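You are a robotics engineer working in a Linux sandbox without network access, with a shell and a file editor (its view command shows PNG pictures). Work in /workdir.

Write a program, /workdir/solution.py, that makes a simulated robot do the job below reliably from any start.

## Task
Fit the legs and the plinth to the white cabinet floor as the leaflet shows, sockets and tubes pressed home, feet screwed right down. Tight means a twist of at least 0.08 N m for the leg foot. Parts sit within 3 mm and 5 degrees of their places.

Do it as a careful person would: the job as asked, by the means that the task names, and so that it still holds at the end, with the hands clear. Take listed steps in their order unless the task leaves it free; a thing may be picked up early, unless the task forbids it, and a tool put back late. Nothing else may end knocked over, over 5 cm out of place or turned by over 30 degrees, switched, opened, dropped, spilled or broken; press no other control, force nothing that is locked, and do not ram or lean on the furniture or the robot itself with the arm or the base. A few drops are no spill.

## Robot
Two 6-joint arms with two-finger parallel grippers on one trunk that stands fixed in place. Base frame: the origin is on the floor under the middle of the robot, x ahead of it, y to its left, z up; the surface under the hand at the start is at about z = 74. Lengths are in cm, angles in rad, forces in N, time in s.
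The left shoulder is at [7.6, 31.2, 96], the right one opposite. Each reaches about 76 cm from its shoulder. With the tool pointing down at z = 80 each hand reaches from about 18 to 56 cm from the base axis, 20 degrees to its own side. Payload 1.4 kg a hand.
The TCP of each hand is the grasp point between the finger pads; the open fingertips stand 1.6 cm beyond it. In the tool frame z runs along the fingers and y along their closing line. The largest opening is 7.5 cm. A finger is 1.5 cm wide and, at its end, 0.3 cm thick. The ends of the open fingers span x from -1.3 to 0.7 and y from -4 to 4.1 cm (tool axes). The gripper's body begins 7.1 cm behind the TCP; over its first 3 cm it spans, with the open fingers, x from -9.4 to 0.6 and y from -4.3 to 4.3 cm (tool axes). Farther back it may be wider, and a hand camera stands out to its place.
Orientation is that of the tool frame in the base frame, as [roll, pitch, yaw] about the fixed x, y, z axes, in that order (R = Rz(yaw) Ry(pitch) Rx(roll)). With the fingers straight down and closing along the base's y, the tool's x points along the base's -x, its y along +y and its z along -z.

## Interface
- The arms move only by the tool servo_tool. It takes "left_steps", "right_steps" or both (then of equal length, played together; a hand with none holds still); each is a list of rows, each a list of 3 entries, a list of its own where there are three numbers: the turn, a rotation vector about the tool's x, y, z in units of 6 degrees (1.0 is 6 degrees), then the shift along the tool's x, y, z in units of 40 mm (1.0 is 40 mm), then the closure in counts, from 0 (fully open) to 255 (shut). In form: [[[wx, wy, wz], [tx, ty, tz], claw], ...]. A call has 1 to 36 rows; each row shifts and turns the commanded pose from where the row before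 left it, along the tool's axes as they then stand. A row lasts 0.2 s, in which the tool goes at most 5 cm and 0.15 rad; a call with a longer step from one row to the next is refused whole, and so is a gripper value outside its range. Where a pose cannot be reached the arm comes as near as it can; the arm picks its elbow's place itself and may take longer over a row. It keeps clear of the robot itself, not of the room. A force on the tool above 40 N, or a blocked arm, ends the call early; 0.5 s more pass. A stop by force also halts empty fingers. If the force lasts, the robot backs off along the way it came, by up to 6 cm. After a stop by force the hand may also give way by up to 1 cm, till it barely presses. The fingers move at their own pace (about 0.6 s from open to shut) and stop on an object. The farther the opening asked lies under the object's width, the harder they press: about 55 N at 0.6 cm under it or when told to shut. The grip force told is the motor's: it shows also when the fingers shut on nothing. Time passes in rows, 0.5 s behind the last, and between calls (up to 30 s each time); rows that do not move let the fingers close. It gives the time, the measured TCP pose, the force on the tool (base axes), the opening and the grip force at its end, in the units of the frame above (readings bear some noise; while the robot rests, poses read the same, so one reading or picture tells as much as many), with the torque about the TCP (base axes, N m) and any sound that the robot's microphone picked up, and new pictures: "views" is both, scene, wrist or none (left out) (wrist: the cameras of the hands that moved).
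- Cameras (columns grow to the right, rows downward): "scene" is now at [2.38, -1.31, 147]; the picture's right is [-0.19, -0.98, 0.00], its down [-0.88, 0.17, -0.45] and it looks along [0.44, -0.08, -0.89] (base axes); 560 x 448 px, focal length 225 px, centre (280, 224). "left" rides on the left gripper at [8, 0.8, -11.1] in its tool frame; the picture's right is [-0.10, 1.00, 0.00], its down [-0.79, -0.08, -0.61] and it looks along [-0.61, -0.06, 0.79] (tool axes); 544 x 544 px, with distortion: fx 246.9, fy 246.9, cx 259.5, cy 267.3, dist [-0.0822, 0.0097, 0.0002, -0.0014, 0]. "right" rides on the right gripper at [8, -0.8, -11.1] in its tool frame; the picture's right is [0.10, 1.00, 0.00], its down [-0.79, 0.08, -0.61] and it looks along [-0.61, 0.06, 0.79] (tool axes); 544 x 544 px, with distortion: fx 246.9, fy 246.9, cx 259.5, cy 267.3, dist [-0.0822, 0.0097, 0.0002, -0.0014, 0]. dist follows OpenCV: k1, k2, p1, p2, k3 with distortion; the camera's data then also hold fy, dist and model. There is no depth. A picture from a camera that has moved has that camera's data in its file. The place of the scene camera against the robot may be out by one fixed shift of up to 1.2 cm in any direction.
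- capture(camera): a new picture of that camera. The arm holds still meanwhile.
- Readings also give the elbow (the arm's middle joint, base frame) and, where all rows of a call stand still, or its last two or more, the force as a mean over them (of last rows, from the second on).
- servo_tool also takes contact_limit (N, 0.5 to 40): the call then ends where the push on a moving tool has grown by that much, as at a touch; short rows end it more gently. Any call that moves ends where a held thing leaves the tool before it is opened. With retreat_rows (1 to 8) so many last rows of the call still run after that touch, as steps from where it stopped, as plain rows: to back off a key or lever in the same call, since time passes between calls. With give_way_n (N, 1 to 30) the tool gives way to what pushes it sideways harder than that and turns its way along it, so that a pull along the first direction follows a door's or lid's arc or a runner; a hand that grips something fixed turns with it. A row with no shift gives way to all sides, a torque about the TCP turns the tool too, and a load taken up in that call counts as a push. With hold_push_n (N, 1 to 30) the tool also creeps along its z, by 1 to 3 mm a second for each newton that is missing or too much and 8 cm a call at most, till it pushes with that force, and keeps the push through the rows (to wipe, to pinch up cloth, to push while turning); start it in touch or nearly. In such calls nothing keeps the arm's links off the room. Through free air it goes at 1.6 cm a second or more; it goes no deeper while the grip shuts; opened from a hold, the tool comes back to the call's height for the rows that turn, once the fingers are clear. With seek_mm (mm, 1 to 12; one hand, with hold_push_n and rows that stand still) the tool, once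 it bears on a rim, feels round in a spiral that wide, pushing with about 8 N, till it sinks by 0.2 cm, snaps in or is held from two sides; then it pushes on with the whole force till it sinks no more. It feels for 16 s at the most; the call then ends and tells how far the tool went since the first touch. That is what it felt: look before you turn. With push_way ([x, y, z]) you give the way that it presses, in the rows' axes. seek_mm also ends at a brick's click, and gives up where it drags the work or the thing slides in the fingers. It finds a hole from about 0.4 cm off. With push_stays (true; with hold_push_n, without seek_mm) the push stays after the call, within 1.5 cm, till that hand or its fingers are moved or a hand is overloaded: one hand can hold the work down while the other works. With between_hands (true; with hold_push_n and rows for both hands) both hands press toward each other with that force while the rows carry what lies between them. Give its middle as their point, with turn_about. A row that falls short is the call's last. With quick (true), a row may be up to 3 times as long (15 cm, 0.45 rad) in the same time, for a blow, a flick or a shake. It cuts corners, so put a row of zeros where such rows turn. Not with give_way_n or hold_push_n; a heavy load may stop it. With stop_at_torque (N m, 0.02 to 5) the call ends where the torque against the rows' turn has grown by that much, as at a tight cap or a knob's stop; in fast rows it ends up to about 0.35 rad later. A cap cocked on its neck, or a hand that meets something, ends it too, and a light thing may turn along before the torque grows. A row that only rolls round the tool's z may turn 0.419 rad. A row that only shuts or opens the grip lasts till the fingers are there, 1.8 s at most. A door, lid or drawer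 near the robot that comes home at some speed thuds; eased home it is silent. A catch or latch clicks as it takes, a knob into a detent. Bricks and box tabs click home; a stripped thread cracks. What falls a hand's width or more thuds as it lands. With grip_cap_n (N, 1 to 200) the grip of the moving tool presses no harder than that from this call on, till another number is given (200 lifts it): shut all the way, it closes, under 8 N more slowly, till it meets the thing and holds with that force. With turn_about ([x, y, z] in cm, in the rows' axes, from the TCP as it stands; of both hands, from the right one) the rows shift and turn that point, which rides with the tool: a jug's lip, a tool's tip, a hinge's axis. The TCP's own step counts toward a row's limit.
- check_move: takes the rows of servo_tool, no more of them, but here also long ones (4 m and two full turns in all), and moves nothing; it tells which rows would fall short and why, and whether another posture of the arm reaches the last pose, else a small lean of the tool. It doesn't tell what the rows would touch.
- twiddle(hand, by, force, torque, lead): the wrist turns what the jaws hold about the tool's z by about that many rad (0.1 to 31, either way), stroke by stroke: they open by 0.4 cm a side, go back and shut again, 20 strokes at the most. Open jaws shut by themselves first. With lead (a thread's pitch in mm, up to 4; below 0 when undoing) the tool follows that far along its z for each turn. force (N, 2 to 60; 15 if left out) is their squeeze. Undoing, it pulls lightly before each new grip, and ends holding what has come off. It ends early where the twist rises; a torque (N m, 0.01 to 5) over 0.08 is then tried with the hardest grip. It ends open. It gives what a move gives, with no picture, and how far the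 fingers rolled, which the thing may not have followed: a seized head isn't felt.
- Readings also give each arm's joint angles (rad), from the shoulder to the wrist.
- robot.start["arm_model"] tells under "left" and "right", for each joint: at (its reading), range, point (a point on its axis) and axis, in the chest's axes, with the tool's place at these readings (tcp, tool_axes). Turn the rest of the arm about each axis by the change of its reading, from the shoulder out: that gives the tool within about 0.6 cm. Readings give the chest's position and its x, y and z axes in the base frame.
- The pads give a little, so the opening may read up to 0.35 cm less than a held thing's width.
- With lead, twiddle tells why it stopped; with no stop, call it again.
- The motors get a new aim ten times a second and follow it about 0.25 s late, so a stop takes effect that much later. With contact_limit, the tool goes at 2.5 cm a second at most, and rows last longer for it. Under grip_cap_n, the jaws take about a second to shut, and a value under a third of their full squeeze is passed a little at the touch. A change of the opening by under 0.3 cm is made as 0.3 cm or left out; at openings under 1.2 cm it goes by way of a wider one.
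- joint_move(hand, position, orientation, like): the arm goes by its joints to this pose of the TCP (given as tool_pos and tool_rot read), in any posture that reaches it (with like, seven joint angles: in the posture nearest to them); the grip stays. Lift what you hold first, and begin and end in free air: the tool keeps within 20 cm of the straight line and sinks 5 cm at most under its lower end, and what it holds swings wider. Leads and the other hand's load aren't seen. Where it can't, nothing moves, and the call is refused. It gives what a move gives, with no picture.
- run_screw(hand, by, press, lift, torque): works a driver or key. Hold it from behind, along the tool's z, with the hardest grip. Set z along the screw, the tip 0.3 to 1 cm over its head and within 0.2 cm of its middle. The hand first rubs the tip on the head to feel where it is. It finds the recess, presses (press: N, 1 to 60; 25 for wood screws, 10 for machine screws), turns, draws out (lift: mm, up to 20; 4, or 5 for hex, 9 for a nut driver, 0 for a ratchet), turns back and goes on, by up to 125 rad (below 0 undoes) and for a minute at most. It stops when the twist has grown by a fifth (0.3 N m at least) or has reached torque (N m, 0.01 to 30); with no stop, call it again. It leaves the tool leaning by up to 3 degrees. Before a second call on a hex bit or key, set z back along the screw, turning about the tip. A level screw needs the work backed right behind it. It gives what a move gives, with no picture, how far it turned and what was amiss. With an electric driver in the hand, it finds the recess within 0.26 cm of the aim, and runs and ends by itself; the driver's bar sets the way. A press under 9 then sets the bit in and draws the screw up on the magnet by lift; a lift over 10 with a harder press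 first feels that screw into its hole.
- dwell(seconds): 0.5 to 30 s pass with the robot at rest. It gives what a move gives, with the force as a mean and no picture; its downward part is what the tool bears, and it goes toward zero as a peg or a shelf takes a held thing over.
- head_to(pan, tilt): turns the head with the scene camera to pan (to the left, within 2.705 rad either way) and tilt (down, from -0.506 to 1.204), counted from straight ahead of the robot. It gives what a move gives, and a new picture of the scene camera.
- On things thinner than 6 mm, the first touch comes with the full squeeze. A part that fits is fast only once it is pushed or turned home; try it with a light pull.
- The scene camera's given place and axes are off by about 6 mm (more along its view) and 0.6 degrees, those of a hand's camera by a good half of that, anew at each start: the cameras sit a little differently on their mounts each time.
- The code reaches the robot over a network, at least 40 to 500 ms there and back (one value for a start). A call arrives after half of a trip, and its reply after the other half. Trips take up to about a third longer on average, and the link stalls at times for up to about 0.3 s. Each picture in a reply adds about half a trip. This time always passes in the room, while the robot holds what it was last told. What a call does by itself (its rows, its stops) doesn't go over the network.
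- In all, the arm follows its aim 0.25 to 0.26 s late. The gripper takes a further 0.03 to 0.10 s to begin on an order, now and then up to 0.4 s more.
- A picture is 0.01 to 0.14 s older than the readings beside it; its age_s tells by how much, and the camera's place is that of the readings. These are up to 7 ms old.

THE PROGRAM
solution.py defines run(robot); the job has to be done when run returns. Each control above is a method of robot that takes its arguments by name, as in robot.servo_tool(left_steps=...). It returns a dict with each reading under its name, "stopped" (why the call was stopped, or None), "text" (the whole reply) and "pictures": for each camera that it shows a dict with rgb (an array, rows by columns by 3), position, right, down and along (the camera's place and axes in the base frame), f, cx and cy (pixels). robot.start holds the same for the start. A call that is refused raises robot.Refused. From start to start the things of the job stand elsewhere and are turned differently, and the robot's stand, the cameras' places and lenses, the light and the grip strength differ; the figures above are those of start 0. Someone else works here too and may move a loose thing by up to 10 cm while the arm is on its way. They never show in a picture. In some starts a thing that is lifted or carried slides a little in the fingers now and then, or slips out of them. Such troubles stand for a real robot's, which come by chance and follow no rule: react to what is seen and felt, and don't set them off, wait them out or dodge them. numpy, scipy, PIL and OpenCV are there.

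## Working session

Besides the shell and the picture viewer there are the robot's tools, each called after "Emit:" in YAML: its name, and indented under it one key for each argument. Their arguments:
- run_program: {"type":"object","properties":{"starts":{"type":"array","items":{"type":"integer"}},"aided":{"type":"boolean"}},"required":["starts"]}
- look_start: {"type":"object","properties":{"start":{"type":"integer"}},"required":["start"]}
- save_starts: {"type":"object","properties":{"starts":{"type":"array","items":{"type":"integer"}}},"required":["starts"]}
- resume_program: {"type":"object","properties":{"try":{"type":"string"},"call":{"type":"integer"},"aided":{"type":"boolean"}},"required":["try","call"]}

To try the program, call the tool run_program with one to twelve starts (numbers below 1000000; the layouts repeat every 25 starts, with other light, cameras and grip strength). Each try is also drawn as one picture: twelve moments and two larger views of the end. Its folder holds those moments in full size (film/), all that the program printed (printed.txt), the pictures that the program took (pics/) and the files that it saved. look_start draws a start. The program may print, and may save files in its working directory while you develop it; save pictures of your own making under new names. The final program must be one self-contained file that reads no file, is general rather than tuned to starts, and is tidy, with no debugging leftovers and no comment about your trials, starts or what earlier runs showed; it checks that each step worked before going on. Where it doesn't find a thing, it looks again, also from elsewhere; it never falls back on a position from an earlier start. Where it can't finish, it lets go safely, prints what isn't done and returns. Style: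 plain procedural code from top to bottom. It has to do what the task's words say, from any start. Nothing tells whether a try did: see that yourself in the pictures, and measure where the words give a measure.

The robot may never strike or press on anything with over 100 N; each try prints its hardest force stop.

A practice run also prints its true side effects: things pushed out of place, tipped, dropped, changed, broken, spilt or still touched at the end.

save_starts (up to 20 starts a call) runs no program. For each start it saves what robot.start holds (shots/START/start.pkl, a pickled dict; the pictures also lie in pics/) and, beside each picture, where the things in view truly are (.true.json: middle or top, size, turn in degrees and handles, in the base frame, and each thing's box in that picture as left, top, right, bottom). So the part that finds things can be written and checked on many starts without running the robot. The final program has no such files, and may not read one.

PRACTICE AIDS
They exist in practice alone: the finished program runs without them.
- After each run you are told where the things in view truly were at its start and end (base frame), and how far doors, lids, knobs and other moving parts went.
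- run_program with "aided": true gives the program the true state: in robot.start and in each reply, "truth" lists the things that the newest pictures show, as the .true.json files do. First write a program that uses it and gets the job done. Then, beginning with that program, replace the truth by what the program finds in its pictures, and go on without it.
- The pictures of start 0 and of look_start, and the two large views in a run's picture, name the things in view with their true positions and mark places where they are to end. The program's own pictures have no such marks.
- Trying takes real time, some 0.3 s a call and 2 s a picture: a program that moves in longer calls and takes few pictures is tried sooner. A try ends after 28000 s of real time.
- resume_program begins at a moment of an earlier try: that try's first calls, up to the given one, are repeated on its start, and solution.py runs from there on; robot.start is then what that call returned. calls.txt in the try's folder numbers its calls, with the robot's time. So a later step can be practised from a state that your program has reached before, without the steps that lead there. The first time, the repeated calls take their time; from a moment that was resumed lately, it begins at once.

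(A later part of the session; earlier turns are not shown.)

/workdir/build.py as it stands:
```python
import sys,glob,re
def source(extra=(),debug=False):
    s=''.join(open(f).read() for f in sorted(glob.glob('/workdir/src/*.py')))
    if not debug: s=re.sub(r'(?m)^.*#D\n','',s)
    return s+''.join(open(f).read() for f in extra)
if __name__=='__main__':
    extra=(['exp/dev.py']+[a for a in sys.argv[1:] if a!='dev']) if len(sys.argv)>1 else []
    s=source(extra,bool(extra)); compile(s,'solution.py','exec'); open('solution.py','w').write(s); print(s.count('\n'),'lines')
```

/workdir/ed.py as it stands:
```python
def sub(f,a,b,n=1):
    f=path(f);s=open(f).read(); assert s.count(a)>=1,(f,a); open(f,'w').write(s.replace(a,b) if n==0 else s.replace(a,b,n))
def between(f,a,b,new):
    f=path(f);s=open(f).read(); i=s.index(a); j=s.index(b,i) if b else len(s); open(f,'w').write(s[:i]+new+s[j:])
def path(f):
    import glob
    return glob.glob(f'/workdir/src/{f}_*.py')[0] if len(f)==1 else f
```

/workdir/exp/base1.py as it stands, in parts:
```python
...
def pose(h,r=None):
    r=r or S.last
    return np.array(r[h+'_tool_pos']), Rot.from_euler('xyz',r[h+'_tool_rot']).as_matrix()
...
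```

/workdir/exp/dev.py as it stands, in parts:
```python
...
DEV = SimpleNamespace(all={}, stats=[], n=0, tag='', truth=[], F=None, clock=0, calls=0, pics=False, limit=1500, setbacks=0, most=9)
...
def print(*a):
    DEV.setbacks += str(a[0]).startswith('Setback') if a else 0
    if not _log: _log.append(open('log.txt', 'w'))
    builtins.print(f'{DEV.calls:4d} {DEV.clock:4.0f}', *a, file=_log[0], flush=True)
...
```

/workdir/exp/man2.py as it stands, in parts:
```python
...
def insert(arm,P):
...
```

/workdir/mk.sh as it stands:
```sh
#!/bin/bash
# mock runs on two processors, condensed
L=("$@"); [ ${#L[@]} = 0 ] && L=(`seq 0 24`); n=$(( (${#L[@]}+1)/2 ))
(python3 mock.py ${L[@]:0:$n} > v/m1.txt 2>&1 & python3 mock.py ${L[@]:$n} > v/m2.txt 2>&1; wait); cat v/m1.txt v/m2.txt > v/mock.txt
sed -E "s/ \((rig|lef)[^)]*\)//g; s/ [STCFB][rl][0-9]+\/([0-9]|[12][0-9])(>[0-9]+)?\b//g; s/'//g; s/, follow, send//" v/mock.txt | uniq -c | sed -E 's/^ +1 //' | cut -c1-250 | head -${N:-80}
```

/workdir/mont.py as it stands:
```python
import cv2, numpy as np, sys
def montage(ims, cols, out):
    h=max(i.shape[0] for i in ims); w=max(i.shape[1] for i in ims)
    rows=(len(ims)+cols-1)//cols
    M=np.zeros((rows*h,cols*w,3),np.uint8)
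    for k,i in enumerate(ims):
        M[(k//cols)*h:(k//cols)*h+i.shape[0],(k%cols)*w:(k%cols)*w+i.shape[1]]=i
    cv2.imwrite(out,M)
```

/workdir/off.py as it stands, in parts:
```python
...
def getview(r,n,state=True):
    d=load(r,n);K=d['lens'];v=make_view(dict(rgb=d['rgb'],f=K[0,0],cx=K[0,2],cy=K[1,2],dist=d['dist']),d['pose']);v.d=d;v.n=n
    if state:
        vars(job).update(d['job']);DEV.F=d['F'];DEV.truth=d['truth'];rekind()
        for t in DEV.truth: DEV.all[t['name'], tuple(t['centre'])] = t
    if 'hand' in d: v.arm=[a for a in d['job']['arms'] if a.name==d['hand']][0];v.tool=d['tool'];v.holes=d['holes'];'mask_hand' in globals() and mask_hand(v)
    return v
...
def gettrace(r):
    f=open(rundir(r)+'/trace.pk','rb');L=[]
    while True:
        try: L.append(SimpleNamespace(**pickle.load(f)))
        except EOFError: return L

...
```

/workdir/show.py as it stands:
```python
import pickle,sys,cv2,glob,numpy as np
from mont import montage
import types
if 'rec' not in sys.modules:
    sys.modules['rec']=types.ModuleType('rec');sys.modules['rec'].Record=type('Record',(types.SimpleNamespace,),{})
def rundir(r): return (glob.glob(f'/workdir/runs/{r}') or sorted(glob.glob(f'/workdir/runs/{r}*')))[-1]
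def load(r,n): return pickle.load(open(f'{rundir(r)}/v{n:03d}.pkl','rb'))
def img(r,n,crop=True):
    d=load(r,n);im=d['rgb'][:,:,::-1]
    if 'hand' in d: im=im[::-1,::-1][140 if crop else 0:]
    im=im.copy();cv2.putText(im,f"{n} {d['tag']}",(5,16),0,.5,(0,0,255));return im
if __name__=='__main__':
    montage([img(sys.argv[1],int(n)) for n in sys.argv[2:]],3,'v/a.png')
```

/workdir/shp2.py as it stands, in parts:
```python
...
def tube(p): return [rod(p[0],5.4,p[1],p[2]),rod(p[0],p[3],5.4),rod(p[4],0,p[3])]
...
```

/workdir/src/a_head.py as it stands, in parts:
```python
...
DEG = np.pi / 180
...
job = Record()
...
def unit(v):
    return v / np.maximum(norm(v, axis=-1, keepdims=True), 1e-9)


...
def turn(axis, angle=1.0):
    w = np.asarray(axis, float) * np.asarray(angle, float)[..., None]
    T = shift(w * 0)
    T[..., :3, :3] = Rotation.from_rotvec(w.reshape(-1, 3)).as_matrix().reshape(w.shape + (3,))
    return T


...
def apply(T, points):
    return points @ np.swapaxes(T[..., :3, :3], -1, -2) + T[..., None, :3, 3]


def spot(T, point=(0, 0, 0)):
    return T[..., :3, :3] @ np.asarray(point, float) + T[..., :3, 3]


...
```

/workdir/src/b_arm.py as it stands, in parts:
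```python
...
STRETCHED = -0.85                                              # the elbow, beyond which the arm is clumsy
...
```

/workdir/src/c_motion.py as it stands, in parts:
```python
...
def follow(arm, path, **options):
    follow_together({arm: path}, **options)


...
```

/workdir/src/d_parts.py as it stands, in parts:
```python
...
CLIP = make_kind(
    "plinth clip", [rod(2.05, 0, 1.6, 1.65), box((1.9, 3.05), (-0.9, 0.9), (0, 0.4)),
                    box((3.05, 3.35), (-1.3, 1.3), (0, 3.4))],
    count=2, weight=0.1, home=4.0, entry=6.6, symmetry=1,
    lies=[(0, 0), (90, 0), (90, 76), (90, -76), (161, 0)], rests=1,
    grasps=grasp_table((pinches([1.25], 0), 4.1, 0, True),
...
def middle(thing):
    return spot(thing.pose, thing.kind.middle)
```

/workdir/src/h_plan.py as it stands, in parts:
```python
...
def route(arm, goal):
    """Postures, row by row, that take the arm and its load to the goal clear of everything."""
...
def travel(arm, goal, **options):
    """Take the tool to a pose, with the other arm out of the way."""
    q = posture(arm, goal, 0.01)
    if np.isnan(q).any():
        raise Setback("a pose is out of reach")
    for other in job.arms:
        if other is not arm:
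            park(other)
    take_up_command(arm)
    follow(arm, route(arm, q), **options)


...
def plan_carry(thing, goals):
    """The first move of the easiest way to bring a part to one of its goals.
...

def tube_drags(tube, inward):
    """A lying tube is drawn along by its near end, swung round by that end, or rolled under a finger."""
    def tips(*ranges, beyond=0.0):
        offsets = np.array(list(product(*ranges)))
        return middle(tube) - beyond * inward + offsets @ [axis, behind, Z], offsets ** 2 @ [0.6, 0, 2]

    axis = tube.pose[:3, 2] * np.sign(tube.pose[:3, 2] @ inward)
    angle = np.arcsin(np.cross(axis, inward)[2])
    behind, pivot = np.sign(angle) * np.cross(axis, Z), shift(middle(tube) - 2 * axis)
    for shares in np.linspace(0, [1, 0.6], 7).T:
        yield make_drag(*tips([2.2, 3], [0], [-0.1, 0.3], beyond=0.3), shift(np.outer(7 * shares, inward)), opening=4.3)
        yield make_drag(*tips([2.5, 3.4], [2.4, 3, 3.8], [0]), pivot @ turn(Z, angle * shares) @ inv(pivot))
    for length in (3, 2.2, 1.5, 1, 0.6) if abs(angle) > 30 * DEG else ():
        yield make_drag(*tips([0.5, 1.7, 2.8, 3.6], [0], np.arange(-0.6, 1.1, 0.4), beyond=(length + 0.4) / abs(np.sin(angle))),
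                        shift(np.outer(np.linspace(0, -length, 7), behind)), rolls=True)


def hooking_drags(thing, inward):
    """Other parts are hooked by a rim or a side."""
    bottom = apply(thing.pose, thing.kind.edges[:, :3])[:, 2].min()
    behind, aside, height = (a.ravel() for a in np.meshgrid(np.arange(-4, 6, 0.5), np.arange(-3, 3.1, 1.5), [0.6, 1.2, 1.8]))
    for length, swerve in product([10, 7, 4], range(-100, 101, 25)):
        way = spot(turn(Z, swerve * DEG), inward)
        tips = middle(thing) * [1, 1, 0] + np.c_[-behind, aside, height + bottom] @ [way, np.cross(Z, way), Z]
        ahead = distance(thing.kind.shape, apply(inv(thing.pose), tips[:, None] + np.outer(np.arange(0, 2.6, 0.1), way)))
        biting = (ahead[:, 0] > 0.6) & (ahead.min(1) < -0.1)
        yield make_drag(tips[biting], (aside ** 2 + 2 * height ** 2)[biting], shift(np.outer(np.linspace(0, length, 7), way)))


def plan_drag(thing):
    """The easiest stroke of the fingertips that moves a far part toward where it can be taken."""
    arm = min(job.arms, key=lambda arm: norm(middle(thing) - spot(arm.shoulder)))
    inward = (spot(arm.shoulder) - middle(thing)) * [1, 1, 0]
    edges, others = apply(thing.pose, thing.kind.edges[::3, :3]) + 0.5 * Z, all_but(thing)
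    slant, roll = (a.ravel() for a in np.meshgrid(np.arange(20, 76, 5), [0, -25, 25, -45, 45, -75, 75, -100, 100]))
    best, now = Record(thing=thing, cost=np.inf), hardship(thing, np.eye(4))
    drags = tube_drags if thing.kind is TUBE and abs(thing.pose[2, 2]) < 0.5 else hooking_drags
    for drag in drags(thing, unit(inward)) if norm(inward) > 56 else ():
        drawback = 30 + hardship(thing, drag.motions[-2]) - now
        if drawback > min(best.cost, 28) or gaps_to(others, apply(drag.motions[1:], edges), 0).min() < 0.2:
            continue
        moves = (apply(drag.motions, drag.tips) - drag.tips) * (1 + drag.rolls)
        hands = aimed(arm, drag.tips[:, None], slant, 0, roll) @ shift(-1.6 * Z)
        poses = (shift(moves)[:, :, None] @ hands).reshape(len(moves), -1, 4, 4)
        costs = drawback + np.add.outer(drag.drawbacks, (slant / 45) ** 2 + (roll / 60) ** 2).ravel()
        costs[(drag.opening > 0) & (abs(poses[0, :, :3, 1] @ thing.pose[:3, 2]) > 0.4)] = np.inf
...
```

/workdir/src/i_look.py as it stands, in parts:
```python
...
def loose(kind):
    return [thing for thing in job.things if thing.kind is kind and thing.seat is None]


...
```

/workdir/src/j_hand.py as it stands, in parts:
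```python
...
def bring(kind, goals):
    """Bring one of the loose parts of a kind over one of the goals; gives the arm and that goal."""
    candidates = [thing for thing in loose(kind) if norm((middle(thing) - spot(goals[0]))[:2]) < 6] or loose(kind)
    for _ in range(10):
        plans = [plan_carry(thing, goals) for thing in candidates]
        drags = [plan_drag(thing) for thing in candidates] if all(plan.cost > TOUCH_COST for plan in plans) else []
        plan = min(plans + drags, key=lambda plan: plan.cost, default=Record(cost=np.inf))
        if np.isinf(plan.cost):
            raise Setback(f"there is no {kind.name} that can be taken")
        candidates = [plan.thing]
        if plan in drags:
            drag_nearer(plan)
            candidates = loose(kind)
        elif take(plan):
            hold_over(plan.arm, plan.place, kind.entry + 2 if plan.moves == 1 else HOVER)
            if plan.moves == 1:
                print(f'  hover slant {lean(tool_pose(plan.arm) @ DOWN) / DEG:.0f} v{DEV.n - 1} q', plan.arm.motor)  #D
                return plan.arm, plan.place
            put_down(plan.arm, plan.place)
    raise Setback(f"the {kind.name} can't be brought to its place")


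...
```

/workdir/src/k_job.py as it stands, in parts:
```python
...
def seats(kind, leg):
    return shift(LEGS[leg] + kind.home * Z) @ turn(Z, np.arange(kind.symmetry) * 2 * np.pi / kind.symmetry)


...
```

View /workdir/v/a.png

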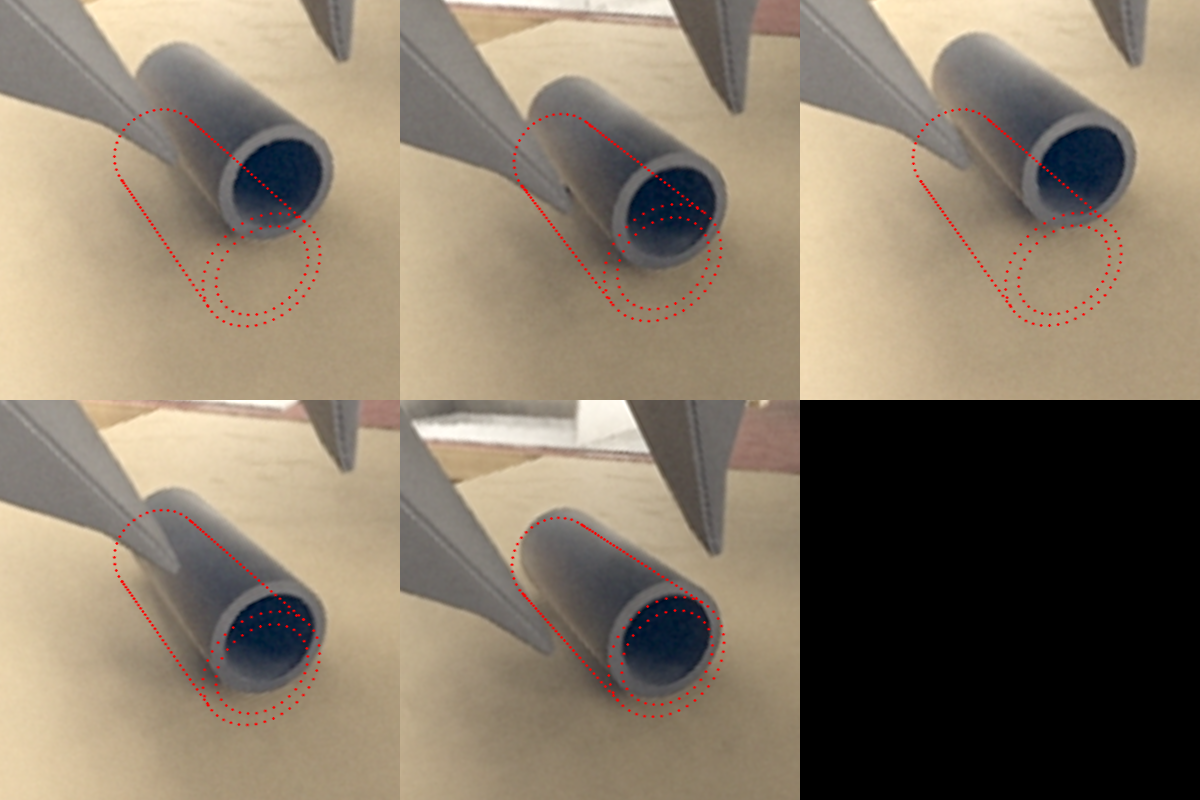

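```bash
cd /workdir && cat src/c_motion.py && grep -n "def hand_view" -A28 src/e_camera.py && cat > /tmp/q.py <<'E'
import sys;sys.path.insert(0,'/workdir')
from off import *
T=gettrace('031_start69')
print(vars(T[0]).keys())
for t in T:
    if any(a-3<=t.call<=a+1 for a in (299,327,354,391,421)): print(t.call,len(t.commands),t.commands[-1],t.motor,str(t.stopped)[:60])
E
python3 /tmp/q.py; sed -n 296,301p runs/031_start69/calls.txt | cut -c1-250
```

```text
# ---------------------------------------------------------------- driving the joints

def closure(opening):
    return int(np.clip(round(255 * (1 - opening / 7.5)), 0, 255))


def command_rows(last, commands):
    """Turns and shifts of the tool for a run of motor commands, and the command after each; long steps are split up."""
    rows = []
    for command in commands:
        pieces = 1
        while True:
            between = np.linspace(last, command, pieces + 1)
            poses = joint_frames(between)[:, 6]
            steps = inv(poses[:-1]) @ poses[1:]
            turns = Rotation.from_matrix(steps[:, :3, :3]).as_rotvec()
            if norm(turns, axis=1).max() < 0.145 and norm(spot(steps), axis=1).max() < 4.8:
                break
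            pieces += 1
        rows += zip((turns / (6 * DEG)).tolist(), (spot(steps) / 4).tolist(), between[1:])
        last = command
    return rows


def take_up_command(arm):
    """Set the commanded pose, which strays from its reckoning over many rows, to where the tool is."""
    command = np.clip(arm.motor, LOWEST, HIGHEST)
    T = arm.root @ joint_frames(command)[6]
    try:
        reply = job.robot.joint_move(
            hand=arm.name, position=spot(T).tolist(), like=arm.reply[arm.name + "_joint angles"],
            orientation=Rotation.from_matrix(T[:3, :3]).as_euler("xyz").tolist())
    except job.robot.Refused:
        print('    refused')  #D
        return
    arm.command, arm.effort = command, np.zeros(6)
    read_arm(arm, reply)


def harmless(stop, arm, aim):
    """Whether a stop came only from the arm's trailing its aim, or from fingers that were to hold nothing."""
    trailing = "blocked" in stop and "on something" not in stop
    return (trailing or ("left the tool" in stop and not arm.load)) and abs(aim - arm.motor).max() < 0.15


def play(moves, picture=False):
    """Send each of these arms its run of motor commands; the runs are played together."""
    while any(map(len, moves.values())):
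        runs = {arm: command_rows(arm.command, np.clip(commands, LOWEST, HIGHEST)) for arm, commands in moves.items()}
        count = max(map(len, runs.values()))
        for rows in runs.values():
            rows += [([0, 0, 0], [0, 0, 0], rows[-1][2])] * (count - len(rows))
        steps = {arm.name + "_steps": [[w, t, arm.claw] for w, t, _ in rows[:36]] for arm, rows in runs.items()}
        reply = job.robot.servo_tool(**steps, views="wrist" if picture and count <= 36 else "none",
                                     grip_cap_n=job.squeeze)
        job.heard += str(reply.get("heard") or "")
        stop = reply["stopped"]
        done = min([count, 36] + [int(row) for row in re.findall(r"in row (\d+)", stop or "")])
        if stop or "out of reach" in reply["text"]: stop_note(reply, count)  #D
        for arm, rows in runs.items():
            arm.command = rows[done - 1][2]
            read_arm(arm, reply)
            trace(arm, rows[:36])  #D
            if stop:
                arm.command = arm.motor
            if stop or "out of reach" in reply["text"]:
                take_up_command(arm)
        if stop and not all(harmless(stop, arm, rows[done - 1][2]) for arm, rows in runs.items()):
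            raise Setback(f"a move was {stop}")
        moves = {arm: [command for _, _, command in rows[done:]] for arm, rows in runs.items()}


def send(arm, commands, picture=False):
    play({arm: commands}, picture)


def motor_command(arm, q, way, effort):
    """The command that brings the joints to q, moving them this way against their friction."""
    torque = weight_torque(q) - effort
    lag = FRICTION + LOAD_FRICTION * abs(torque) + np.where(way > 0, arm.lag[0], arm.lag[1])
    return q - arm.errors[:6] - arm.errors[18:24] * torque + way * (lag + arm.errors[24:]) + effort / STIFFNESS


def effort_for(arm, q, force, point=(0, 0, 1)):
    """Joint torques that bear the load and press down at a point of the tool, as far as they may."""
    effort = (arm.thrust - force * Z) @ shoulder_pose(arm)[:3, :3] @ joint_rates(q, point)[:3] / 100
    effort /= max(abs(effort / STIFFNESS).max() / MOST_LEAD, 1)
    if arm.load:
        effort += joint_rates(q, spot(arm.grip, arm.load.kind.middle))[2] * arm.load.kind.weight / 100
    return effort


def path_commands(arm, path, rest, press=0):
    """Motor commands from a run's first posture on, and how far each joint goes at last without turning back."""
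    commands, last, run = [], path[0], np.zeros(6)
    for q in list(path[1:]) + [path[-1]] * rest:
        step = (q - last) * (abs(q - last) > 1e-4)
        last, run = q, np.where(step * run < 0, step, run + step)
        arm.effort = effort_for(arm, q, press)
        commands.append(motor_command(arm, q, np.sign(run), arm.effort) + DAMPING * step / ROW_TIME)
    return np.array(commands), run


def follow_together(paths, rest=2, picture=False, press=0):
    """Take each of these arms along its run of postures, one a row: through free air, or pressing down."""
    runs = {arm: path_commands(arm, np.vstack([arm.q, path]), rest, press) for arm, path in paths.items()}
    play({arm: commands for arm, (commands, _) in runs.items()}, picture)
    for arm, (_, run) in runs.items() if rest >= 2 and not press else ():
        short = np.clip((paths[arm][-1] - arm.q) * np.sign(run), -0.01, 0.01)
        telling = (abs(run) > 0.008) | (short > 0)
        arm.lag = np.clip(arm.lag + 0.5 * short * telling * np.array([run > 0, run < 0]), -0.02, 0.02)


def follow(arm, path, **options):
    follow_together({arm: path}, **options)


def eased(rows):
    """Shares of a way, row by row, that start and end gently."""
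    t = np.arange(1, rows + 1) / rows
    return t * t * (3 - 2 * t)


def straight_path(arm, goal, rows):
    start = tool_pose(arm)
    path = posture(arm, nudged(start, np.outer(eased(rows), step_to(start, goal))), 0.0)
    if np.isnan(path[-1]).any():
        raise Setback("a pose is out of reach")
    return path[~np.isnan(path).any(1)]


def upward_path(arm, rise):
    """Up by this much; the fingers slant outward rather than the arm should stretch."""
    start, path = tool_pose(arm), [arm.q]
    slants = np.outer(np.arange(0, 45, 0.5) * DEG, unit(np.cross(spot(start) - spot(arm.shoulder), Z)))
    for lift in eased(int(rise / 1.2) + 2) * rise:
        postures = posture(arm, nudged(shift(lift * Z) @ start, np.c_[0 * slants, slants]), -0.03)
        path += list(postures[postures[:, 2] > min(arm.q[2], STRETCHED) - 0.01][:1])


def land(arm, goal, beyond=0.0, height=1.2):
    """Come down exactly on a tool pose from a height, and aim this far beyond it.

    The hand halts half way, with every joint on its way there, to see how far they lag.
    """
    q, above = posture(arm, shift(np.outer([0, height], Z)) @ goal, 0)
    if np.isnan(q + above).any():
        raise Setback("a pose is out of reach")
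    way = np.where(q < above, -1, 1)
    run_up = way * np.maximum(RUN_UP - abs(q - above), 0)
    approach = q - np.outer([1, 0.85, 0.65, 0.5, 0.45], q - above) - np.outer([1, 0.8, 0.5, 0.33, 0.25], run_up)
    for _ in range(2):
        hop = upward_path(arm, max(goal[2, 3] + 0.85 * height - tool_pose(arm)[2, 3], 0))
        shares = eased(int(norm(spot(tool_pose(arm, hop[-1])) - spot(goal) - 0.85 * height * Z) / 0.8) + 2)
        follow(arm, np.vstack([hop[2:], hop[-1] + np.outer(shares, approach[0] - hop[-1]), approach]))
        if np.all((arm.q - q) * way < 0.15 * RUN_UP):
            break
    heights = np.r_[height / 3, height / 4, np.arange(height / 8, -beyond, -0.3), -beyond]
    path = posture(arm, shift(np.outer(heights, Z)) @ goal, -0.05)
    send(arm, path[~np.isnan(path[:, 0])] + arm.command - arm.q)


def swing_path(start, goal):
    poses = joint_frames(np.linspace(start, goal, 9))[:, 6]
    steps = np.array([step_to(a, b) for a, b in zip(poses, poses[1:])])
    rows = int(8 * max(norm(steps[:, :3], axis=1).max() / 4.0, norm(steps[:, 3:], axis=1).max() / 0.125)) + 3
    speeds = np.minimum(np.minimum(np.arange(1, rows + 1), np.arange(rows, 0, -1) - 0.3), 3)
    return start + np.outer(np.cumsum(speeds) / speeds.sum(), goal - start)


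def set_fingers(arm, opening, rows=2, picture=False):
    arm.claw = closure(opening)
    send(arm, [arm.command] * rows, picture)


193:def hand_view(arm):
194-    """The picture that came with the last move, or else a new one."""
195-    if arm.name not in arm.reply["pictures"] or arm.reply is job.robot.start:
196-        send(arm, [arm.command], picture=True)
197-    view = make_view(arm.reply["pictures"].pop(arm.name), camera_pose(arm, arm.errors))
198-    view.arm, view.tool = arm, tool_pose(arm)
199-    mask_hand(view)
200-    if arm.load:
201-        arm.load.pose = load_pose(arm)
202-    calibrate(arm, view)
203-    view.tool = view.pose @ inv(nudged(arm.mount, arm.errors[12:18]))
204-    return view
205-
206-
dict_keys(['call', 't', 'hand', 'commands', 'claw', 'motor', 'q', 'effort', 'lag', 'tool', 'opening', 'text', 'force', 'moment', 'grip', 'truth', 'by'])
```

```bash
cd /workdir && cat > /tmp/q.py <<'E'
import sys;sys.path.insert(0,'/workdir')
from off import *
np.set_printoptions(precision=3)
T=gettrace('031_start69')
for n in (38,43,48,54,59):
    d=load('031_start69',n);c=d['call'];print('view',n,c,[k for k in d if k not in('rgb',)])
    for t in T:
        if c-1<=t.call<=c+1: print(t.call,'%.1f'%t.t,len(t.commands),t.commands[-1],t.motor, t.force); 
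        if t.call==c: print(np.array(t.commands)[-7:]); print(t.text[:300])
E
python3 /tmp/q.py | head -60; cat src/b_arm.py | head -60
```

```text
view 38 99 ['pose', 'lens', 'dist', 'tag', 'truth', 'F', 'call', 'hand', 'tool', 'opening', 'holes', 'job']
99 298.9 10 [ 0.045  1.397 -1.096  0.474 -0.039 -0.771] [ 0.039  1.376 -1.096  0.462 -0.02  -0.761] [-17.8, -1.2, 2.0]
[[ 0.015  1.244 -0.832  0.403 -0.034 -0.649]
 [ 0.033  1.337 -0.991  0.464 -0.038 -0.735]
 [ 0.043  1.388 -1.079  0.488 -0.04  -0.776]
 [ 0.046  1.403 -1.106  0.487 -0.04  -0.783]
 [ 0.045  1.397 -1.096  0.474 -0.039 -0.771]
 [ 0.045  1.397 -1.096  0.474 -0.039 -0.771]
 [ 0.045  1.397 -1.096  0.474 -0.039 -0.771]]
clock: 298.9
left_tool_pos: [74.71, 29.28, 81.58]
left_tool_rot: [-2.487, 0.552, -2.159]
left_force: [-17.8, -1.2, 2.0]
left_mean force: [-15.4, -0.91, 1.48]
left_moment: [0.09, -0.14, 0.02]
left_gripper_width: 4.28
left_grip_force: 0.0
left_joint angles: [-0.038, 1.375, 0.0, 0.475, 0.463, 1.55, 0.7
100 301.6 3 [ 0.045  1.397 -1.096  0.474 -0.039 -0.771] [ 0.036  1.386 -1.102  0.471 -0.019 -0.761] [-0.6, 0.5, 0.2]
view 43 111 ['pose', 'lens', 'dist', 'tag', 'truth', 'F', 'call', 'hand', 'tool', 'opening', 'holes', 'job']
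111 326.9 8 [ 0.044  1.394 -1.091  0.476 -0.001 -0.747] [ 0.037  1.376 -1.065  0.459 -0.016 -0.756] [-14.8, -1.0, 0.3]
[[ 0.025  1.167 -0.75   0.41  -0.005 -0.914]
 [ 0.037  1.309 -0.963  0.469 -0.002 -0.79 ]
 [ 0.043  1.381 -1.071  0.486 -0.    -0.741]
 [ 0.045  1.403 -1.104  0.485 -0.    -0.733]
 [ 0.044  1.394 -1.091  0.476 -0.001 -0.747]
 [ 0.044  1.394 -1.091  0.476 -0.001 -0.747]
 [ 0.044  1.394 -1.091  0.476 -0.001 -0.747]]
clock: 326.9
left_tool_pos: [74.12, 29.22, 80.32]
left_tool_rot: [-2.519, 0.541, -2.178]
left_force: [-14.8, -1.0, 0.3]
left_mean force: [-13.89, -1.07, 0.81]
left_moment: [-0.09, -0.14, -0.06]
left_gripper_width: 4.28
left_grip_force: 0.1
left_joint angles: [-0.037, 1.375, 0.0, 0.506, 0.459, 1.555,
112 329.4 3 [ 0.044  1.394 -1.091  0.476 -0.001 -0.747] [ 0.035  1.376 -1.075  0.461 -0.019 -0.757] [-8.7, 0.0, 0.2]
view 48 123 ['pose', 'lens', 'dist', 'tag', 'truth', 'F', 'call', 'hand', 'tool', 'opening', 'holes', 'job']
123 354.4 9 [ 0.046  1.389 -1.091  0.476 -0.003 -0.748] [ 0.042  1.37  -1.086  0.466 -0.021 -0.755] [-16.4, -1.6, 1.0]
[[ 0.01   1.198 -0.742  0.396 -0.008 -0.908]
 [ 0.032  1.313 -0.953  0.465 -0.004 -0.794]
 [ 0.043  1.376 -1.069  0.492 -0.003 -0.741]
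 [ 0.047  1.396 -1.105  0.491 -0.003 -0.732]
 [ 0.046  1.389 -1.091  0.476 -0.003 -0.748]
 [ 0.046  1.389 -1.091  0.476 -0.003 -0.748]
 [ 0.046  1.389 -1.091  0.476 -0.003 -0.748]]
clock: 354.4
left_tool_pos: [74.48, 29.48, 81.49]
left_tool_rot: [-2.497, 0.55, -2.166]
left_force: [-16.4, -1.6, 1.0]
left_mean force: [-16.56, -1.14, 1.57]
left_moment: [-0.1, -0.14, -0.04]
left_gripper_width: 4.28
left_grip_force: 0.0
left_joint angles: [-0.042, 1.37, 0.0, 0.485, 0.466, 1.55, 0.7
124 357.5 3 [ 0.046  1.389 -1.091  0.476 -0.003 -0.748] [ 0.039  1.375 -1.089  0.473 -0.023 -0.756] [-4.9, -0.3, 0.2]
view 54 137 ['pose', 'lens', 'dist', 'tag', 'truth', 'F', 'call', 'hand', 'tool', 'opening', 'holes', 'job']
137 390.9 16 [ 0.025  1.395 -1.094  0.481 -0.001 -0.748] [ 0.03   1.357 -1.06   0.454 -0.015 -0.755] [-19.3, -0.7, 2.6]
[[ 0.047  1.185 -0.704  0.14  -0.044 -0.781]
# ---------------------------------------------------------------- the arm's model

LINKS = np.array([[2, 0, 0], [0, 0, 26.4], [24.5, 0, 6], [7.4, 0, 0], [0, 0, 0], [16.63, 0, -4.4]])
AXES = np.array([Z, Y, Y, Y, Z, X])
FLANGE = turn(Y, 90 * DEG)
DOWN = turn(Y, 180 * DEG)
LOWEST = np.array([-2.0, -1.5, -1.24, -1.52, -1.5, -2.04])
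HIGHEST = np.array([2.0, 2.04, 1.46, 1.52, 1.5, 2.04])
STIFFNESS = np.array([80, 80, 80, 10, 10, 10])                 # N m / rad
FRICTION = np.array([6, 8, 8, 18, 17, 14]) * 1e-3              # lag of a moving joint, rad
LOAD_FRICTION = np.array([2, 2, 2, 8, 8, 8]) * 1e-3            # and its growth, rad / N m
DAMPING = np.array([0.05, 0.05, 0.05, 0.15, 0.12, 0.1])        # s
RUN_UP = np.array([15, 12, 12, 25, 25, 25]) * 1e-3             # travel that takes up a joint's play, rad
MOST_LEAD = 0.33                                               # of a command over its joint, rad
STRETCHED = -0.85                                              # the elbow, beyond which the arm is clumsy
MASSES = np.array([0, 1.47, 0.98, 0.47, 0.4, 0.7])
ROW_TIME = 0.2

# What is learnt anew in each job: joint zeros, pose of the shoulder, pose of the camera on
# its mount, and the flex (per N m) and backlash of the joints.
ERROR_MEAN = np.r_[np.zeros(10), -0.9, np.zeros(7), 0, .04, .04, .35, .3, 0, .19, .09, 0, .03, .12, .06] * DEG
ERROR_SPREAD = np.r_[np.array([.5, .5, .5, 3, 3, 3]) * DEG, 2, 2, 1, np.array([.3, .4, 1]) * DEG, .25, .25, .25,
                     np.array([.3, .3, .3, .01, .01, .02, .1, .1, .01, .04, .04, .04, .04, .04, .04]) * DEG]
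ERROR_DRIFT = np.r_[np.zeros(6), 0.02, 0.02, 0.005, np.zeros(21)]


def joint_frames(q):
    """The frames of the six joints and of the tool, from the shoulder."""
    frames, T = [], np.eye(4)
    turns = turn(AXES, q)
    for j in range(6):
        frames.append(T @ turns[..., j, :, :])
        T = frames[-1] @ shift(LINKS[j])
    return np.stack(frames + [T @ FLANGE], -3)


def joint_angles(T):
    """Joint angles for tool poses given from the shoulder; nan where out of reach."""
    wrist = spot(T, [-4.4, 0, -16.63])
    swing = np.arctan2(wrist[..., 1], wrist[..., 0])
    M = turn(Z, -swing) @ T @ FLANGE.T
    pitch = np.arctan2(-M[..., 2, 0], M[..., 0, 0])
    out = norm(wrist[..., :2], axis=-1) - 2 - 7.4 * np.cos(pitch)
    up = wrist[..., 2] + 7.4 * np.sin(pitch)
    upper, fore = norm(LINKS[1]), norm(LINKS[2])
    cosine = (out ** 2 + up ** 2 - upper ** 2 - fore ** 2) / (2 * upper * fore)
    bend = np.arccos(np.where(abs(cosine) <= 1, cosine, np.nan))
    shoulder = np.arctan2(out, up) - np.arctan2(fore * np.sin(bend), upper + fore * np.cos(bend))
    elbow = bend - np.arctan2(LINKS[2, 0], LINKS[2, 2])
    return np.stack([swing, shoulder, elbow, pitch - shoulder - elbow,
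                     np.arcsin(np.clip(M[..., 1, 0], -1, 1)),
                     np.arctan2(-M[..., 1, 2], M[..., 1, 1])], -1)


def joint_rates(q, point=(0, 0, 0)):
    """How a point of the tool shifts, and the tool turns, with each joint (6 x 6)."""
    frames = joint_frames(q)
    axes = np.einsum("jab,jb->ja", frames[:6, :3, :3], AXES)
    return np.c_[np.cross(axes, spot(frames[6], point) - spot(frames[:6])), axes].T
```

```bash
cd /workdir && cat dr.py && grep -n "travel(" src/*.py | cut -c1-150; ls runs/031_start44/film | head -20
```

```text
exec(open('off.py').read())
DEV.pics=True
for r,n in (('029_start19',73),('029_start19',50),('029_start7',42)):
    getview(r,n)
    for t in job.bench: t.kind.berth=getattr(t.kind,'berth',1.3)
    arm=job.arms[0]
    for t in loose(TUBE):
        inward=(spot(shoulder_pose(arm))-middle(t))*[1,1,0]
        print(r,middle(t),'r %.1f angle %.0f'%(norm(inward),np.arccos(abs(unit(inward)@t.pose[:3,2]))/DEG))
        for k in range(5):
            t0=time.time();DEV.pics=k==0;c=plan_carry(t,seats(TUBE,3)).cost
            if c<60: print('  carry',c);break
            p=plan_drag(t)
            if np.isinf(p.cost): print('  none');break
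            t.pose=p.motion@t.pose
            print('  ->',middle(t),p.opening,'turn %.0f cost %.0f %.1fs'%(step_to(np.eye(4),p.motion)[5]/DEG,p.cost,time.time()-t0))
src/h_plan.py:118:def travel(arm, goal, **options):
src/i_look.py:110:        travel(option.arm, tool_pose(option.arm, option.q), picture=True)
src/j_hand.py:16:    travel(arm, shift(HOVER * Z) @ plan.pick, picture=True)
src/j_hand.py:49:    travel(arm, shift(rise * Z) @ place @ inv(arm.grip), picture=True)
src/j_hand.py:77:    travel(arm, shift(HOVER * Z) @ plan.poses[0], picture=True)
src/k_job.py:120:    travel(arm, shift(rise * Z) @ poses[best], rest=0)
src/k_job.py:182:    travel(arm, shift(2.7 * Z) @ place @ turn(Z, start) @ grasp)
src/l_plinth.py:63:        travel(arm, shift(HOVER * Z) @ poses[0], rest=0)
00_0s.png
01_11s.png
02_40s.png
03_76s.png
04_106s.png
05_153s.png
06_209s.png
07_264s.png
08_332s.png
09_416s.png
10_524s.png
11_617s.png
```

```bash
cd /workdir && python3 show.py 031_start44 0 52 57 63 66 69
```

```text
(no output)
```

View /workdir/v/a.png

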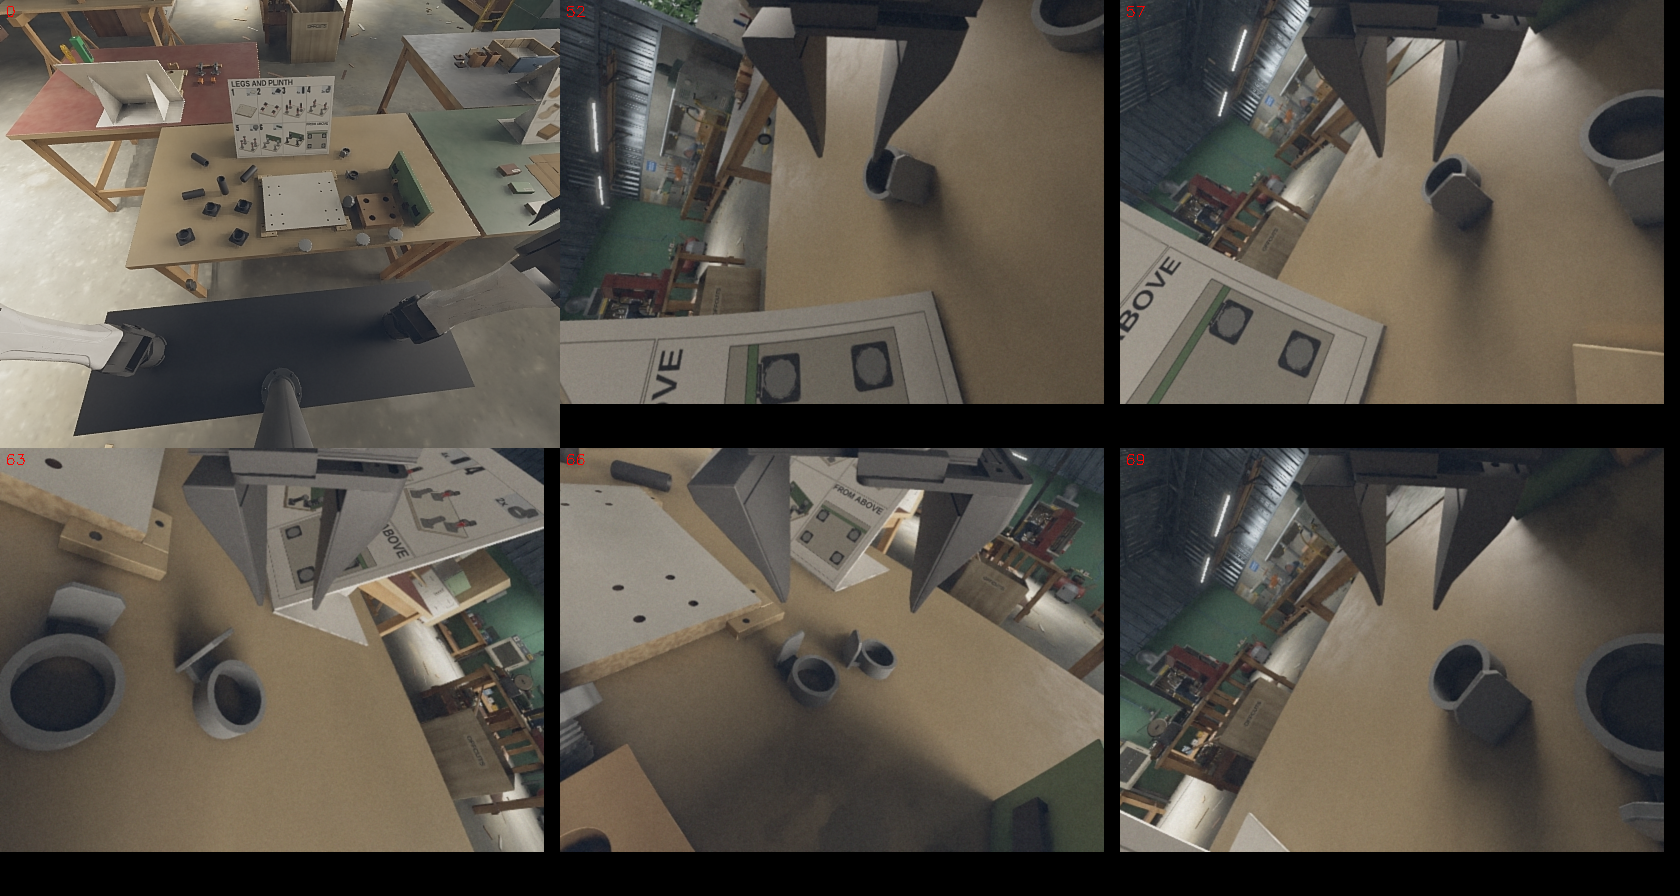

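```bash
cd /workdir && cat > /tmp/p.py <<'E'
import sys;sys.path.insert(0,'/workdir')
from ed import *
sub('c','''    rows = int(8 * max(norm(steps[:, :3], axis=1).max() / 4.0, norm(steps[:, 3:], axis=1).max() / 0.125)) + 3
''','''    rows = int(max(8 * norm(steps[:, :3], axis=1).max() / 4.0, 8 * norm(steps[:, 3:], axis=1).max() / 0.125,
                   abs(goal - start).max() / 0.16)) + 3
''')
sub('h','''def travel(arm, goal, **options):
    """Take the tool to a pose, with the other arm out of the way."""''','''def travel(arm, goal, rest=2, picture=False):
    """Take the tool to a pose, with the other arm out of the way. An arm that reaches far takes longer to settle."""''')
sub('h','''    follow(arm, route(arm, q), **options)
''','''    follow(arm, route(arm, q), rest=rest * (4 if q[2] < STRETCHED + 0.15 else 1), picture=picture)
''')
sub('h','''def tube_drags(tube, inward):''','''def tube_drags(tube, way_in):''')
sub('h','''    axis = tube.pose[:3, 2] * np.sign(tube.pose[:3, 2] @ inward)
''','''    inward, axis = unit(way_in), tube.pose[:3, 2] * np.sign(tube.pose[:3, 2] @ way_in)
''')
between('h','def hooking_drags','        tips = middle(thing) * [1, 1, 0]','''def hooking_drags(thing, way_in):
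    """Other parts are hooked by a rim or a side. Those at the end of the arm's reach are not pushed sideways."""
    bottom, widest = apply(thing.pose, thing.kind.edges[:, :3])[:, 2].min(), 25 if norm(way_in) > 70 else 100
    behind, aside, height = (a.ravel() for a in np.meshgrid(np.arange(-4, 6, 0.5), np.arange(-3, 3.1, 1), [0.6, 1.2, 1.8, 2.6]))
    for length, swerve in product([10, 7, 4], range(-widest, widest + 1, 25)):
        way = spot(turn(Z, swerve * DEG), unit(way_in))
''')
sub('h','drags(thing, unit(inward))','drags(thing, inward)')
sub('j','''    for _ in range(10):
        plans''','''    for _ in range(16):
        plans''')
E
python3 /tmp/p.py; grep -n "CLIP" src/d_parts.py | head; cat > /tmp/q.py <<'E'
import sys;sys.path.insert(0,'/workdir')
exec(open('off.py').read())
for r,n in (('031_start19',63),('031_start44',52),('031_start69',60),('031_start69',71)):
    getview(r,n)
    arm=job.arms[1]
    t=max(loose(CLIP),key=lambda t:middle(t)[0]);job.things=[x for x in job.things if x is t or x.kind is not CLIP]
    print(r,middle(t),norm((spot(arm.shoulder)-middle(t))[:2]))
    for k in range(5):
        t0=time.time();DEV.pics=k==0;c=plan_carry(t,seats(CLIP,1)).cost
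        if c<60: print('  carry',c);break
        p=plan_drag(t)
        if np.isinf(p.cost): print('  none');break
        print('  tip',spot(inv(t.pose)@p.poses[0],[0,0,1.6]))
        t.pose=p.motion@t.pose
        print('  ->',middle(t),p.opening,'cost %.0f %.1fs'%(p.cost,time.time()-t0))
E
python3 /tmp/q.py
```

```text
146:CLIP = make_kind(
161:SMALL_PARTS = [SOCKET, TUBE, CLIP, FOOT]
031_start19 [ 25.  -23.8   1.7] 74.09557292742002
    0.0 False [-9.9  1.1] -13 92 0 60 75
    0.0 False [-9.5 -3.2] -12 87 11 60 -75
    0.0 False [-6.   3.6] 8 94 12 55 -100
    0.0 False [-7.   0.8] 1 105 0 65 75
    0.0 False [-6.6 -2.2] 8 107 11 60 -75
    0.0 False [-3.4  2.1] 16 102 12 55 -100
    0.0 False [-4.   0.4] 15 119 3 60 45
    0.0 False [-3.8 -1.3] 16 115 11 60 -75
  tip [0.91 0.43 1.2 ]
  -> [ 17.1  -26.46   1.7 ] 0.0 cost 87 0.6s
  carry 26.445114
031_start44 [ 25.  -23.8   1.7] 73.75615628049795
    0.0 False [-9.9  1. ] -12 87 6 60 -100
    0.0 False [-9.5 -3.3] -10 90 9 60 -75
    0.0 False [-6.   3.6] 9 31 12 60 -75
    0.0 False [-7.   0.7] 2 101 6 60 -100
    0.0 False [-6.6 -2.3] 9 109 9 60 -75
    0.0 False [-3.4  2.1] 16 39 12 60 -75
    0.0 False [-4.   0.4] 15 114 6 60 -100
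    0.0 False [-3.8 -1.3] 16 117 9 60 -75
  tip [1.14 0.11 2.6 ]
  -> [ 20.  -20.8   1.7] 0.0 cost 31 0.7s
  tip [ 0.27 -0.32  1.2 ]
  -> [ 11.68 -20.24   1.7 ] 0.0 cost 12 2.2s
  carry 23.646797
031_start69 [ 25.  -23.8   1.7] 76.13897030620987
    0.0 False [-10.    0.9] -20 78 6 60 -100
    0.0 False [-9.4 -3.4] -17 83 9 60 -75
    0.0 False [-6.1  3.5] 4 24 12 65 -75
    0.0 False [-7.   0.6] -5 93 6 60 -100
    0.0 False [-6.6 -2.4] 3 104 9 60 -75
    0.0 False [-3.5  2. ] 14 34 12 65 -75
    0.0 False [-4.   0.3] 12 110 6 60 -100
    0.0 False [-3.8 -1.4] 13 114 9 60 -75
  tip [1.14 0.12 2.6 ]
  -> [ 19.95 -20.89   1.7 ] 0.0 cost 24 0.7s
  tip [ 0.27 -0.33  1.2 ]
  -> [ 11.62 -20.45   1.7 ] 0.0 cost 3 1.0s
  carry 23.422281
031_start69 [ 25.8 -24.2   1.7] 76.97135994343476
    0.0 False [-8.6  5. ] -20 89 6 60 -100
    0.0 False [-10.    0.9] -24 93 0 65 -100
    0.0 False [-9.4 -3.4] -16 95 7 65 75
    0.0 False [-6.   3.5] 2 105 7 65 75
    0.0 False [-7.   0.6] -1 110 23 65 75
    0.0 False [-6.6 -2.4] 1 111 7 65 75
    0.0 False [-3.5  2. ] 12 114 7 65 75
    0.0 False [-4.   0.4] 11 120 23 65 75
    0.0 False [-3.8 -1.4] 12 123 7 65 75
  tip [ 2.44 -0.25  2.6 ]
  -> [ 18.6  -20.01   1.7 ] 0.0 cost 89 0.6s
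  carry 27.587078
```

```bash
cd /workdir && cat > /tmp/p.py <<'E'
import sys;sys.path.insert(0,'/workdir')
from ed import *
sub('h','[0.6, 1.2, 1.8, 2.6]','[0.6, 1.2, 1.8]')
E
python3 /tmp/p.py; time ./mk.sh 10 13 16 19 20 24 2>&1 | cut -c1-600
```

```text
10 [39.5  1. ]  23s/1356
13 [ 39.5 -14. ]  21s/1312
16 [ 54.5 -14. ]  (leg tub [18 35. 2.] by [-8 2.] tur -71 45 ope 0.0 16) () (pli cli [ 23. -25 2.] by [-7 -2. tur 0 60 ope 0.0 8) () 22s/1267
19 [ 54.5 -14. ]  (leg tub [26 42. 2.] by [-1 1.] tur 0 65 ope 0.0 35) () (leg tub [25 43. 2.] by [-2 2.] tur 0 65 ope 0.0 34) () (leg tub [24 43. 2.] by [-5 3.] tur -40 60 ope 0.0 29) () (pli cli [ 25. -24 2.] by [-9 -3. tur 0 60 ope 0.0 76) () Cr50
20 [49.5 -9. ]  Tl45/32>45 (pli cli [ 19. -17 2.] by [ -2. -10 tur 0 40 ope 0.0 17) () 25s/1346
24 [49.5 -9. ]  (pli cli [ 15. -48 2.] by [-9 -4. tur 0 30 ope 0.0 24) () 23s/1304
real	1m10.505s
user	2m12.240s
sys	0m4.003s
```

```bash
cd /workdir && cat mk.sh && python3 mock.py 19 2>&1 | tail -8 | cut -c1-200 && python3 build.py dev && wc -l solution.py
```

```text
#!/bin/bash
# mock runs on two processors, condensed
L=("$@"); [ ${#L[@]} = 0 ] && L=(`seq 0 24`); n=$(( (${#L[@]}+1)/2 ))
(python3 mock.py ${L[@]:0:$n} > v/m1.txt 2>&1 & python3 mock.py ${L[@]:$n} > v/m2.txt 2>&1; wait); cat v/m1.txt v/m2.txt > v/mock.txt
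sed -E "s/ \((rig|lef)[^)]*\)//g; s/ [STCFB][rl][0-9]+\/([0-9]|[12][0-9])(>[0-9]+)?\b//g; s/'//g; s/, follow, send//" v/mock.txt | uniq -c | sed -E 's/^ +1 //' | cut -c1-250 | head -${N:-80}
19 [ 54.5 -14. ]  Sr20/10>20 Sr40/12>40 Sl50/17>50 Sl0/8>0 Tl35/15 Tr25/7>25 Tl35/15>55 Tl50/23 Tr45/11>45 (leg tub [26 42. 2.] by [-1 1.] tur 0 65 ope 0.0 35) () (leg tub [25 43. 2.] by [-2 2.] tur 0
2592 lines
2592 solution.py
```

```bash
cd /workdir && grep "^19" v/mock.txt | cut -c300-900; cat exp/dev.py | head -70
```

```text
(pli cli [ 25. -24 2.] by [-9 -3. tur 0 60 ope 0.0 76) () Cr50/36 Cr20/22 Cr35/12>35 Fr25/7>25 (rig 35 110) Fr40/8>40 (rig 45 80) Fr0/6>0 (rig 0 190) Fr23/8>35 (rig 10 190) Br25/7>25 (rig 28 60 1.5 6.9) (lef 15 70 1.9 4.3) 22s/1353

# ======== dev harness
import pickle, time, os, sys, types
sys.modules['rec'] = types.ModuleType('rec'); sys.modules['rec'].Record = Record; Record.__module__ = 'rec'
np.set_printoptions(precision=2, suppress=True, linewidth=200)
DEV = SimpleNamespace(all={}, stats=[], n=0, tag='', truth=[], F=None, clock=0, calls=0, pics=False, limit=1500, setbacks=0, most=9)
class Spy:
    def __init__(s, r):
        s.r = r; s.start = r.start; s.Refused = r.Refused; s.note(r.start)
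    def note(s, out):
        if 'clock' in out: DEV.clock = out['clock']
        if out.get('truth') is not None:
            DEV.truth = out['truth']
            for t in DEV.truth: DEV.all[t['name'], tuple(t['centre'])] = t
            for t in DEV.truth:
                if DEV.F is None and t['name'] == 'plinth board': DEV.F = np.array([t['centre'][0] + .5, t['centre'][1] + 41.6, 74])
    def __getattr__(s, k):
        f = getattr(s.r, k)
        def g(**kw):
            DEV.calls += 1
            if DEV.calls > DEV.limit or DEV.setbacks > DEV.most: raise RuntimeError('dev limit')
            out = f(**kw); s.note(out)
            for key in out:
                if 'sound' in key or 'heard' in key: out[key] in ('snap',None) or print(f'      {key}: {out[key]}')
            return out
        return g
def truth(name):
    return [(np.array(t['centre']) - DEV.F, t['yaw'], t['tilt']) for t in DEV.truth if name in t['name']]
def near_truth(name, p):
    L = truth(name)
    return min(L, key=lambda t: norm(t[0] - p)) if L else None
class Light(pickle.Pickler):
    def reducer_override(s, o):
        if isinstance(o, Record) and hasattr(o, 'edges') and o.name != 'table': return Record, (), dict(name=o.name)
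        return NotImplemented
def dump(view):
    d = dict(rgb=view.rgb.astype(np.uint8), pose=view.pose, lens=view.lens, dist=view.dist, tag=DEV.tag, truth=DEV.truth, F=DEV.F, call=DEV.calls)
    if view.arm: d.update(hand=view.arm.name, tool=view.tool, opening=view.arm.opening, holes=view.holes)
    d['job'] = {k: v for k, v in vars(job).items() if k != 'robot'}
    keep = [a.reply for a in job.arms]
    for a in job.arms: a.reply = {k: v for k, v in a.reply.items() if k != 'pictures'}
    for a in job.arms:
        if hasattr(a, 'sample_view'): a.sample_view.free = a.sample_view.free.astype(np.uint8)
    Light(open(f'v{DEV.n:03d}.pkl', 'wb')).dump(d); view.n = DEV.n; DEV.n += 1
    for a, r in zip(job.arms, keep): a.reply = r
_hand_view = hand_view
def hand_view(arm):
    v = _hand_view(arm); dump(v); return v
import builtins
_log = []
def print(*a):
    DEV.setbacks += str(a[0]).startswith('Setback') if a else 0
    if not _log: _log.append(open('log.txt', 'w'))
    builtins.print(f'{DEV.calls:4d} {DEV.clock:4.0f}', *a, file=_log[0], flush=True)
def restore(robot, run, n):
    import glob
    d = pickle.load(open(sorted(glob.glob(f'/workdir/runs/{run}*'))[-1] + f'/v{n:03d}.pkl', 'rb'))
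    DEV.F = d['F']; DEV.calls = d['call']; DEV.n = n + 1
    vars(job).update(d['job']); job.robot = Spy(robot)
    return rekind()
def rekind():
    kinds = {k.name: k for k in globals().values() if isinstance(k, SimpleNamespace) and hasattr(k, 'edges') and hasattr(k, 'name')}
    for t in job.things + job.bench + [a.load for a in job.arms if a.load]: t.kind = kinds.get(t.kind.name, t.kind)
    return job.arms
KINDS = {k.name: k for k in (SOCKET, TUBE, CLIP, FOOT, PLINTH)}
def true_thing(t, F):
    k = KINDS[t['name']]; c = np.array(t['centre']) - F; yaw = t['yaw']; tilt = t['tilt']
    if k is TUBE and tilt > 45: yaw += 180
    if k is CLIP: yaw += 90
    if k is PLINTH: yaw += 90
```

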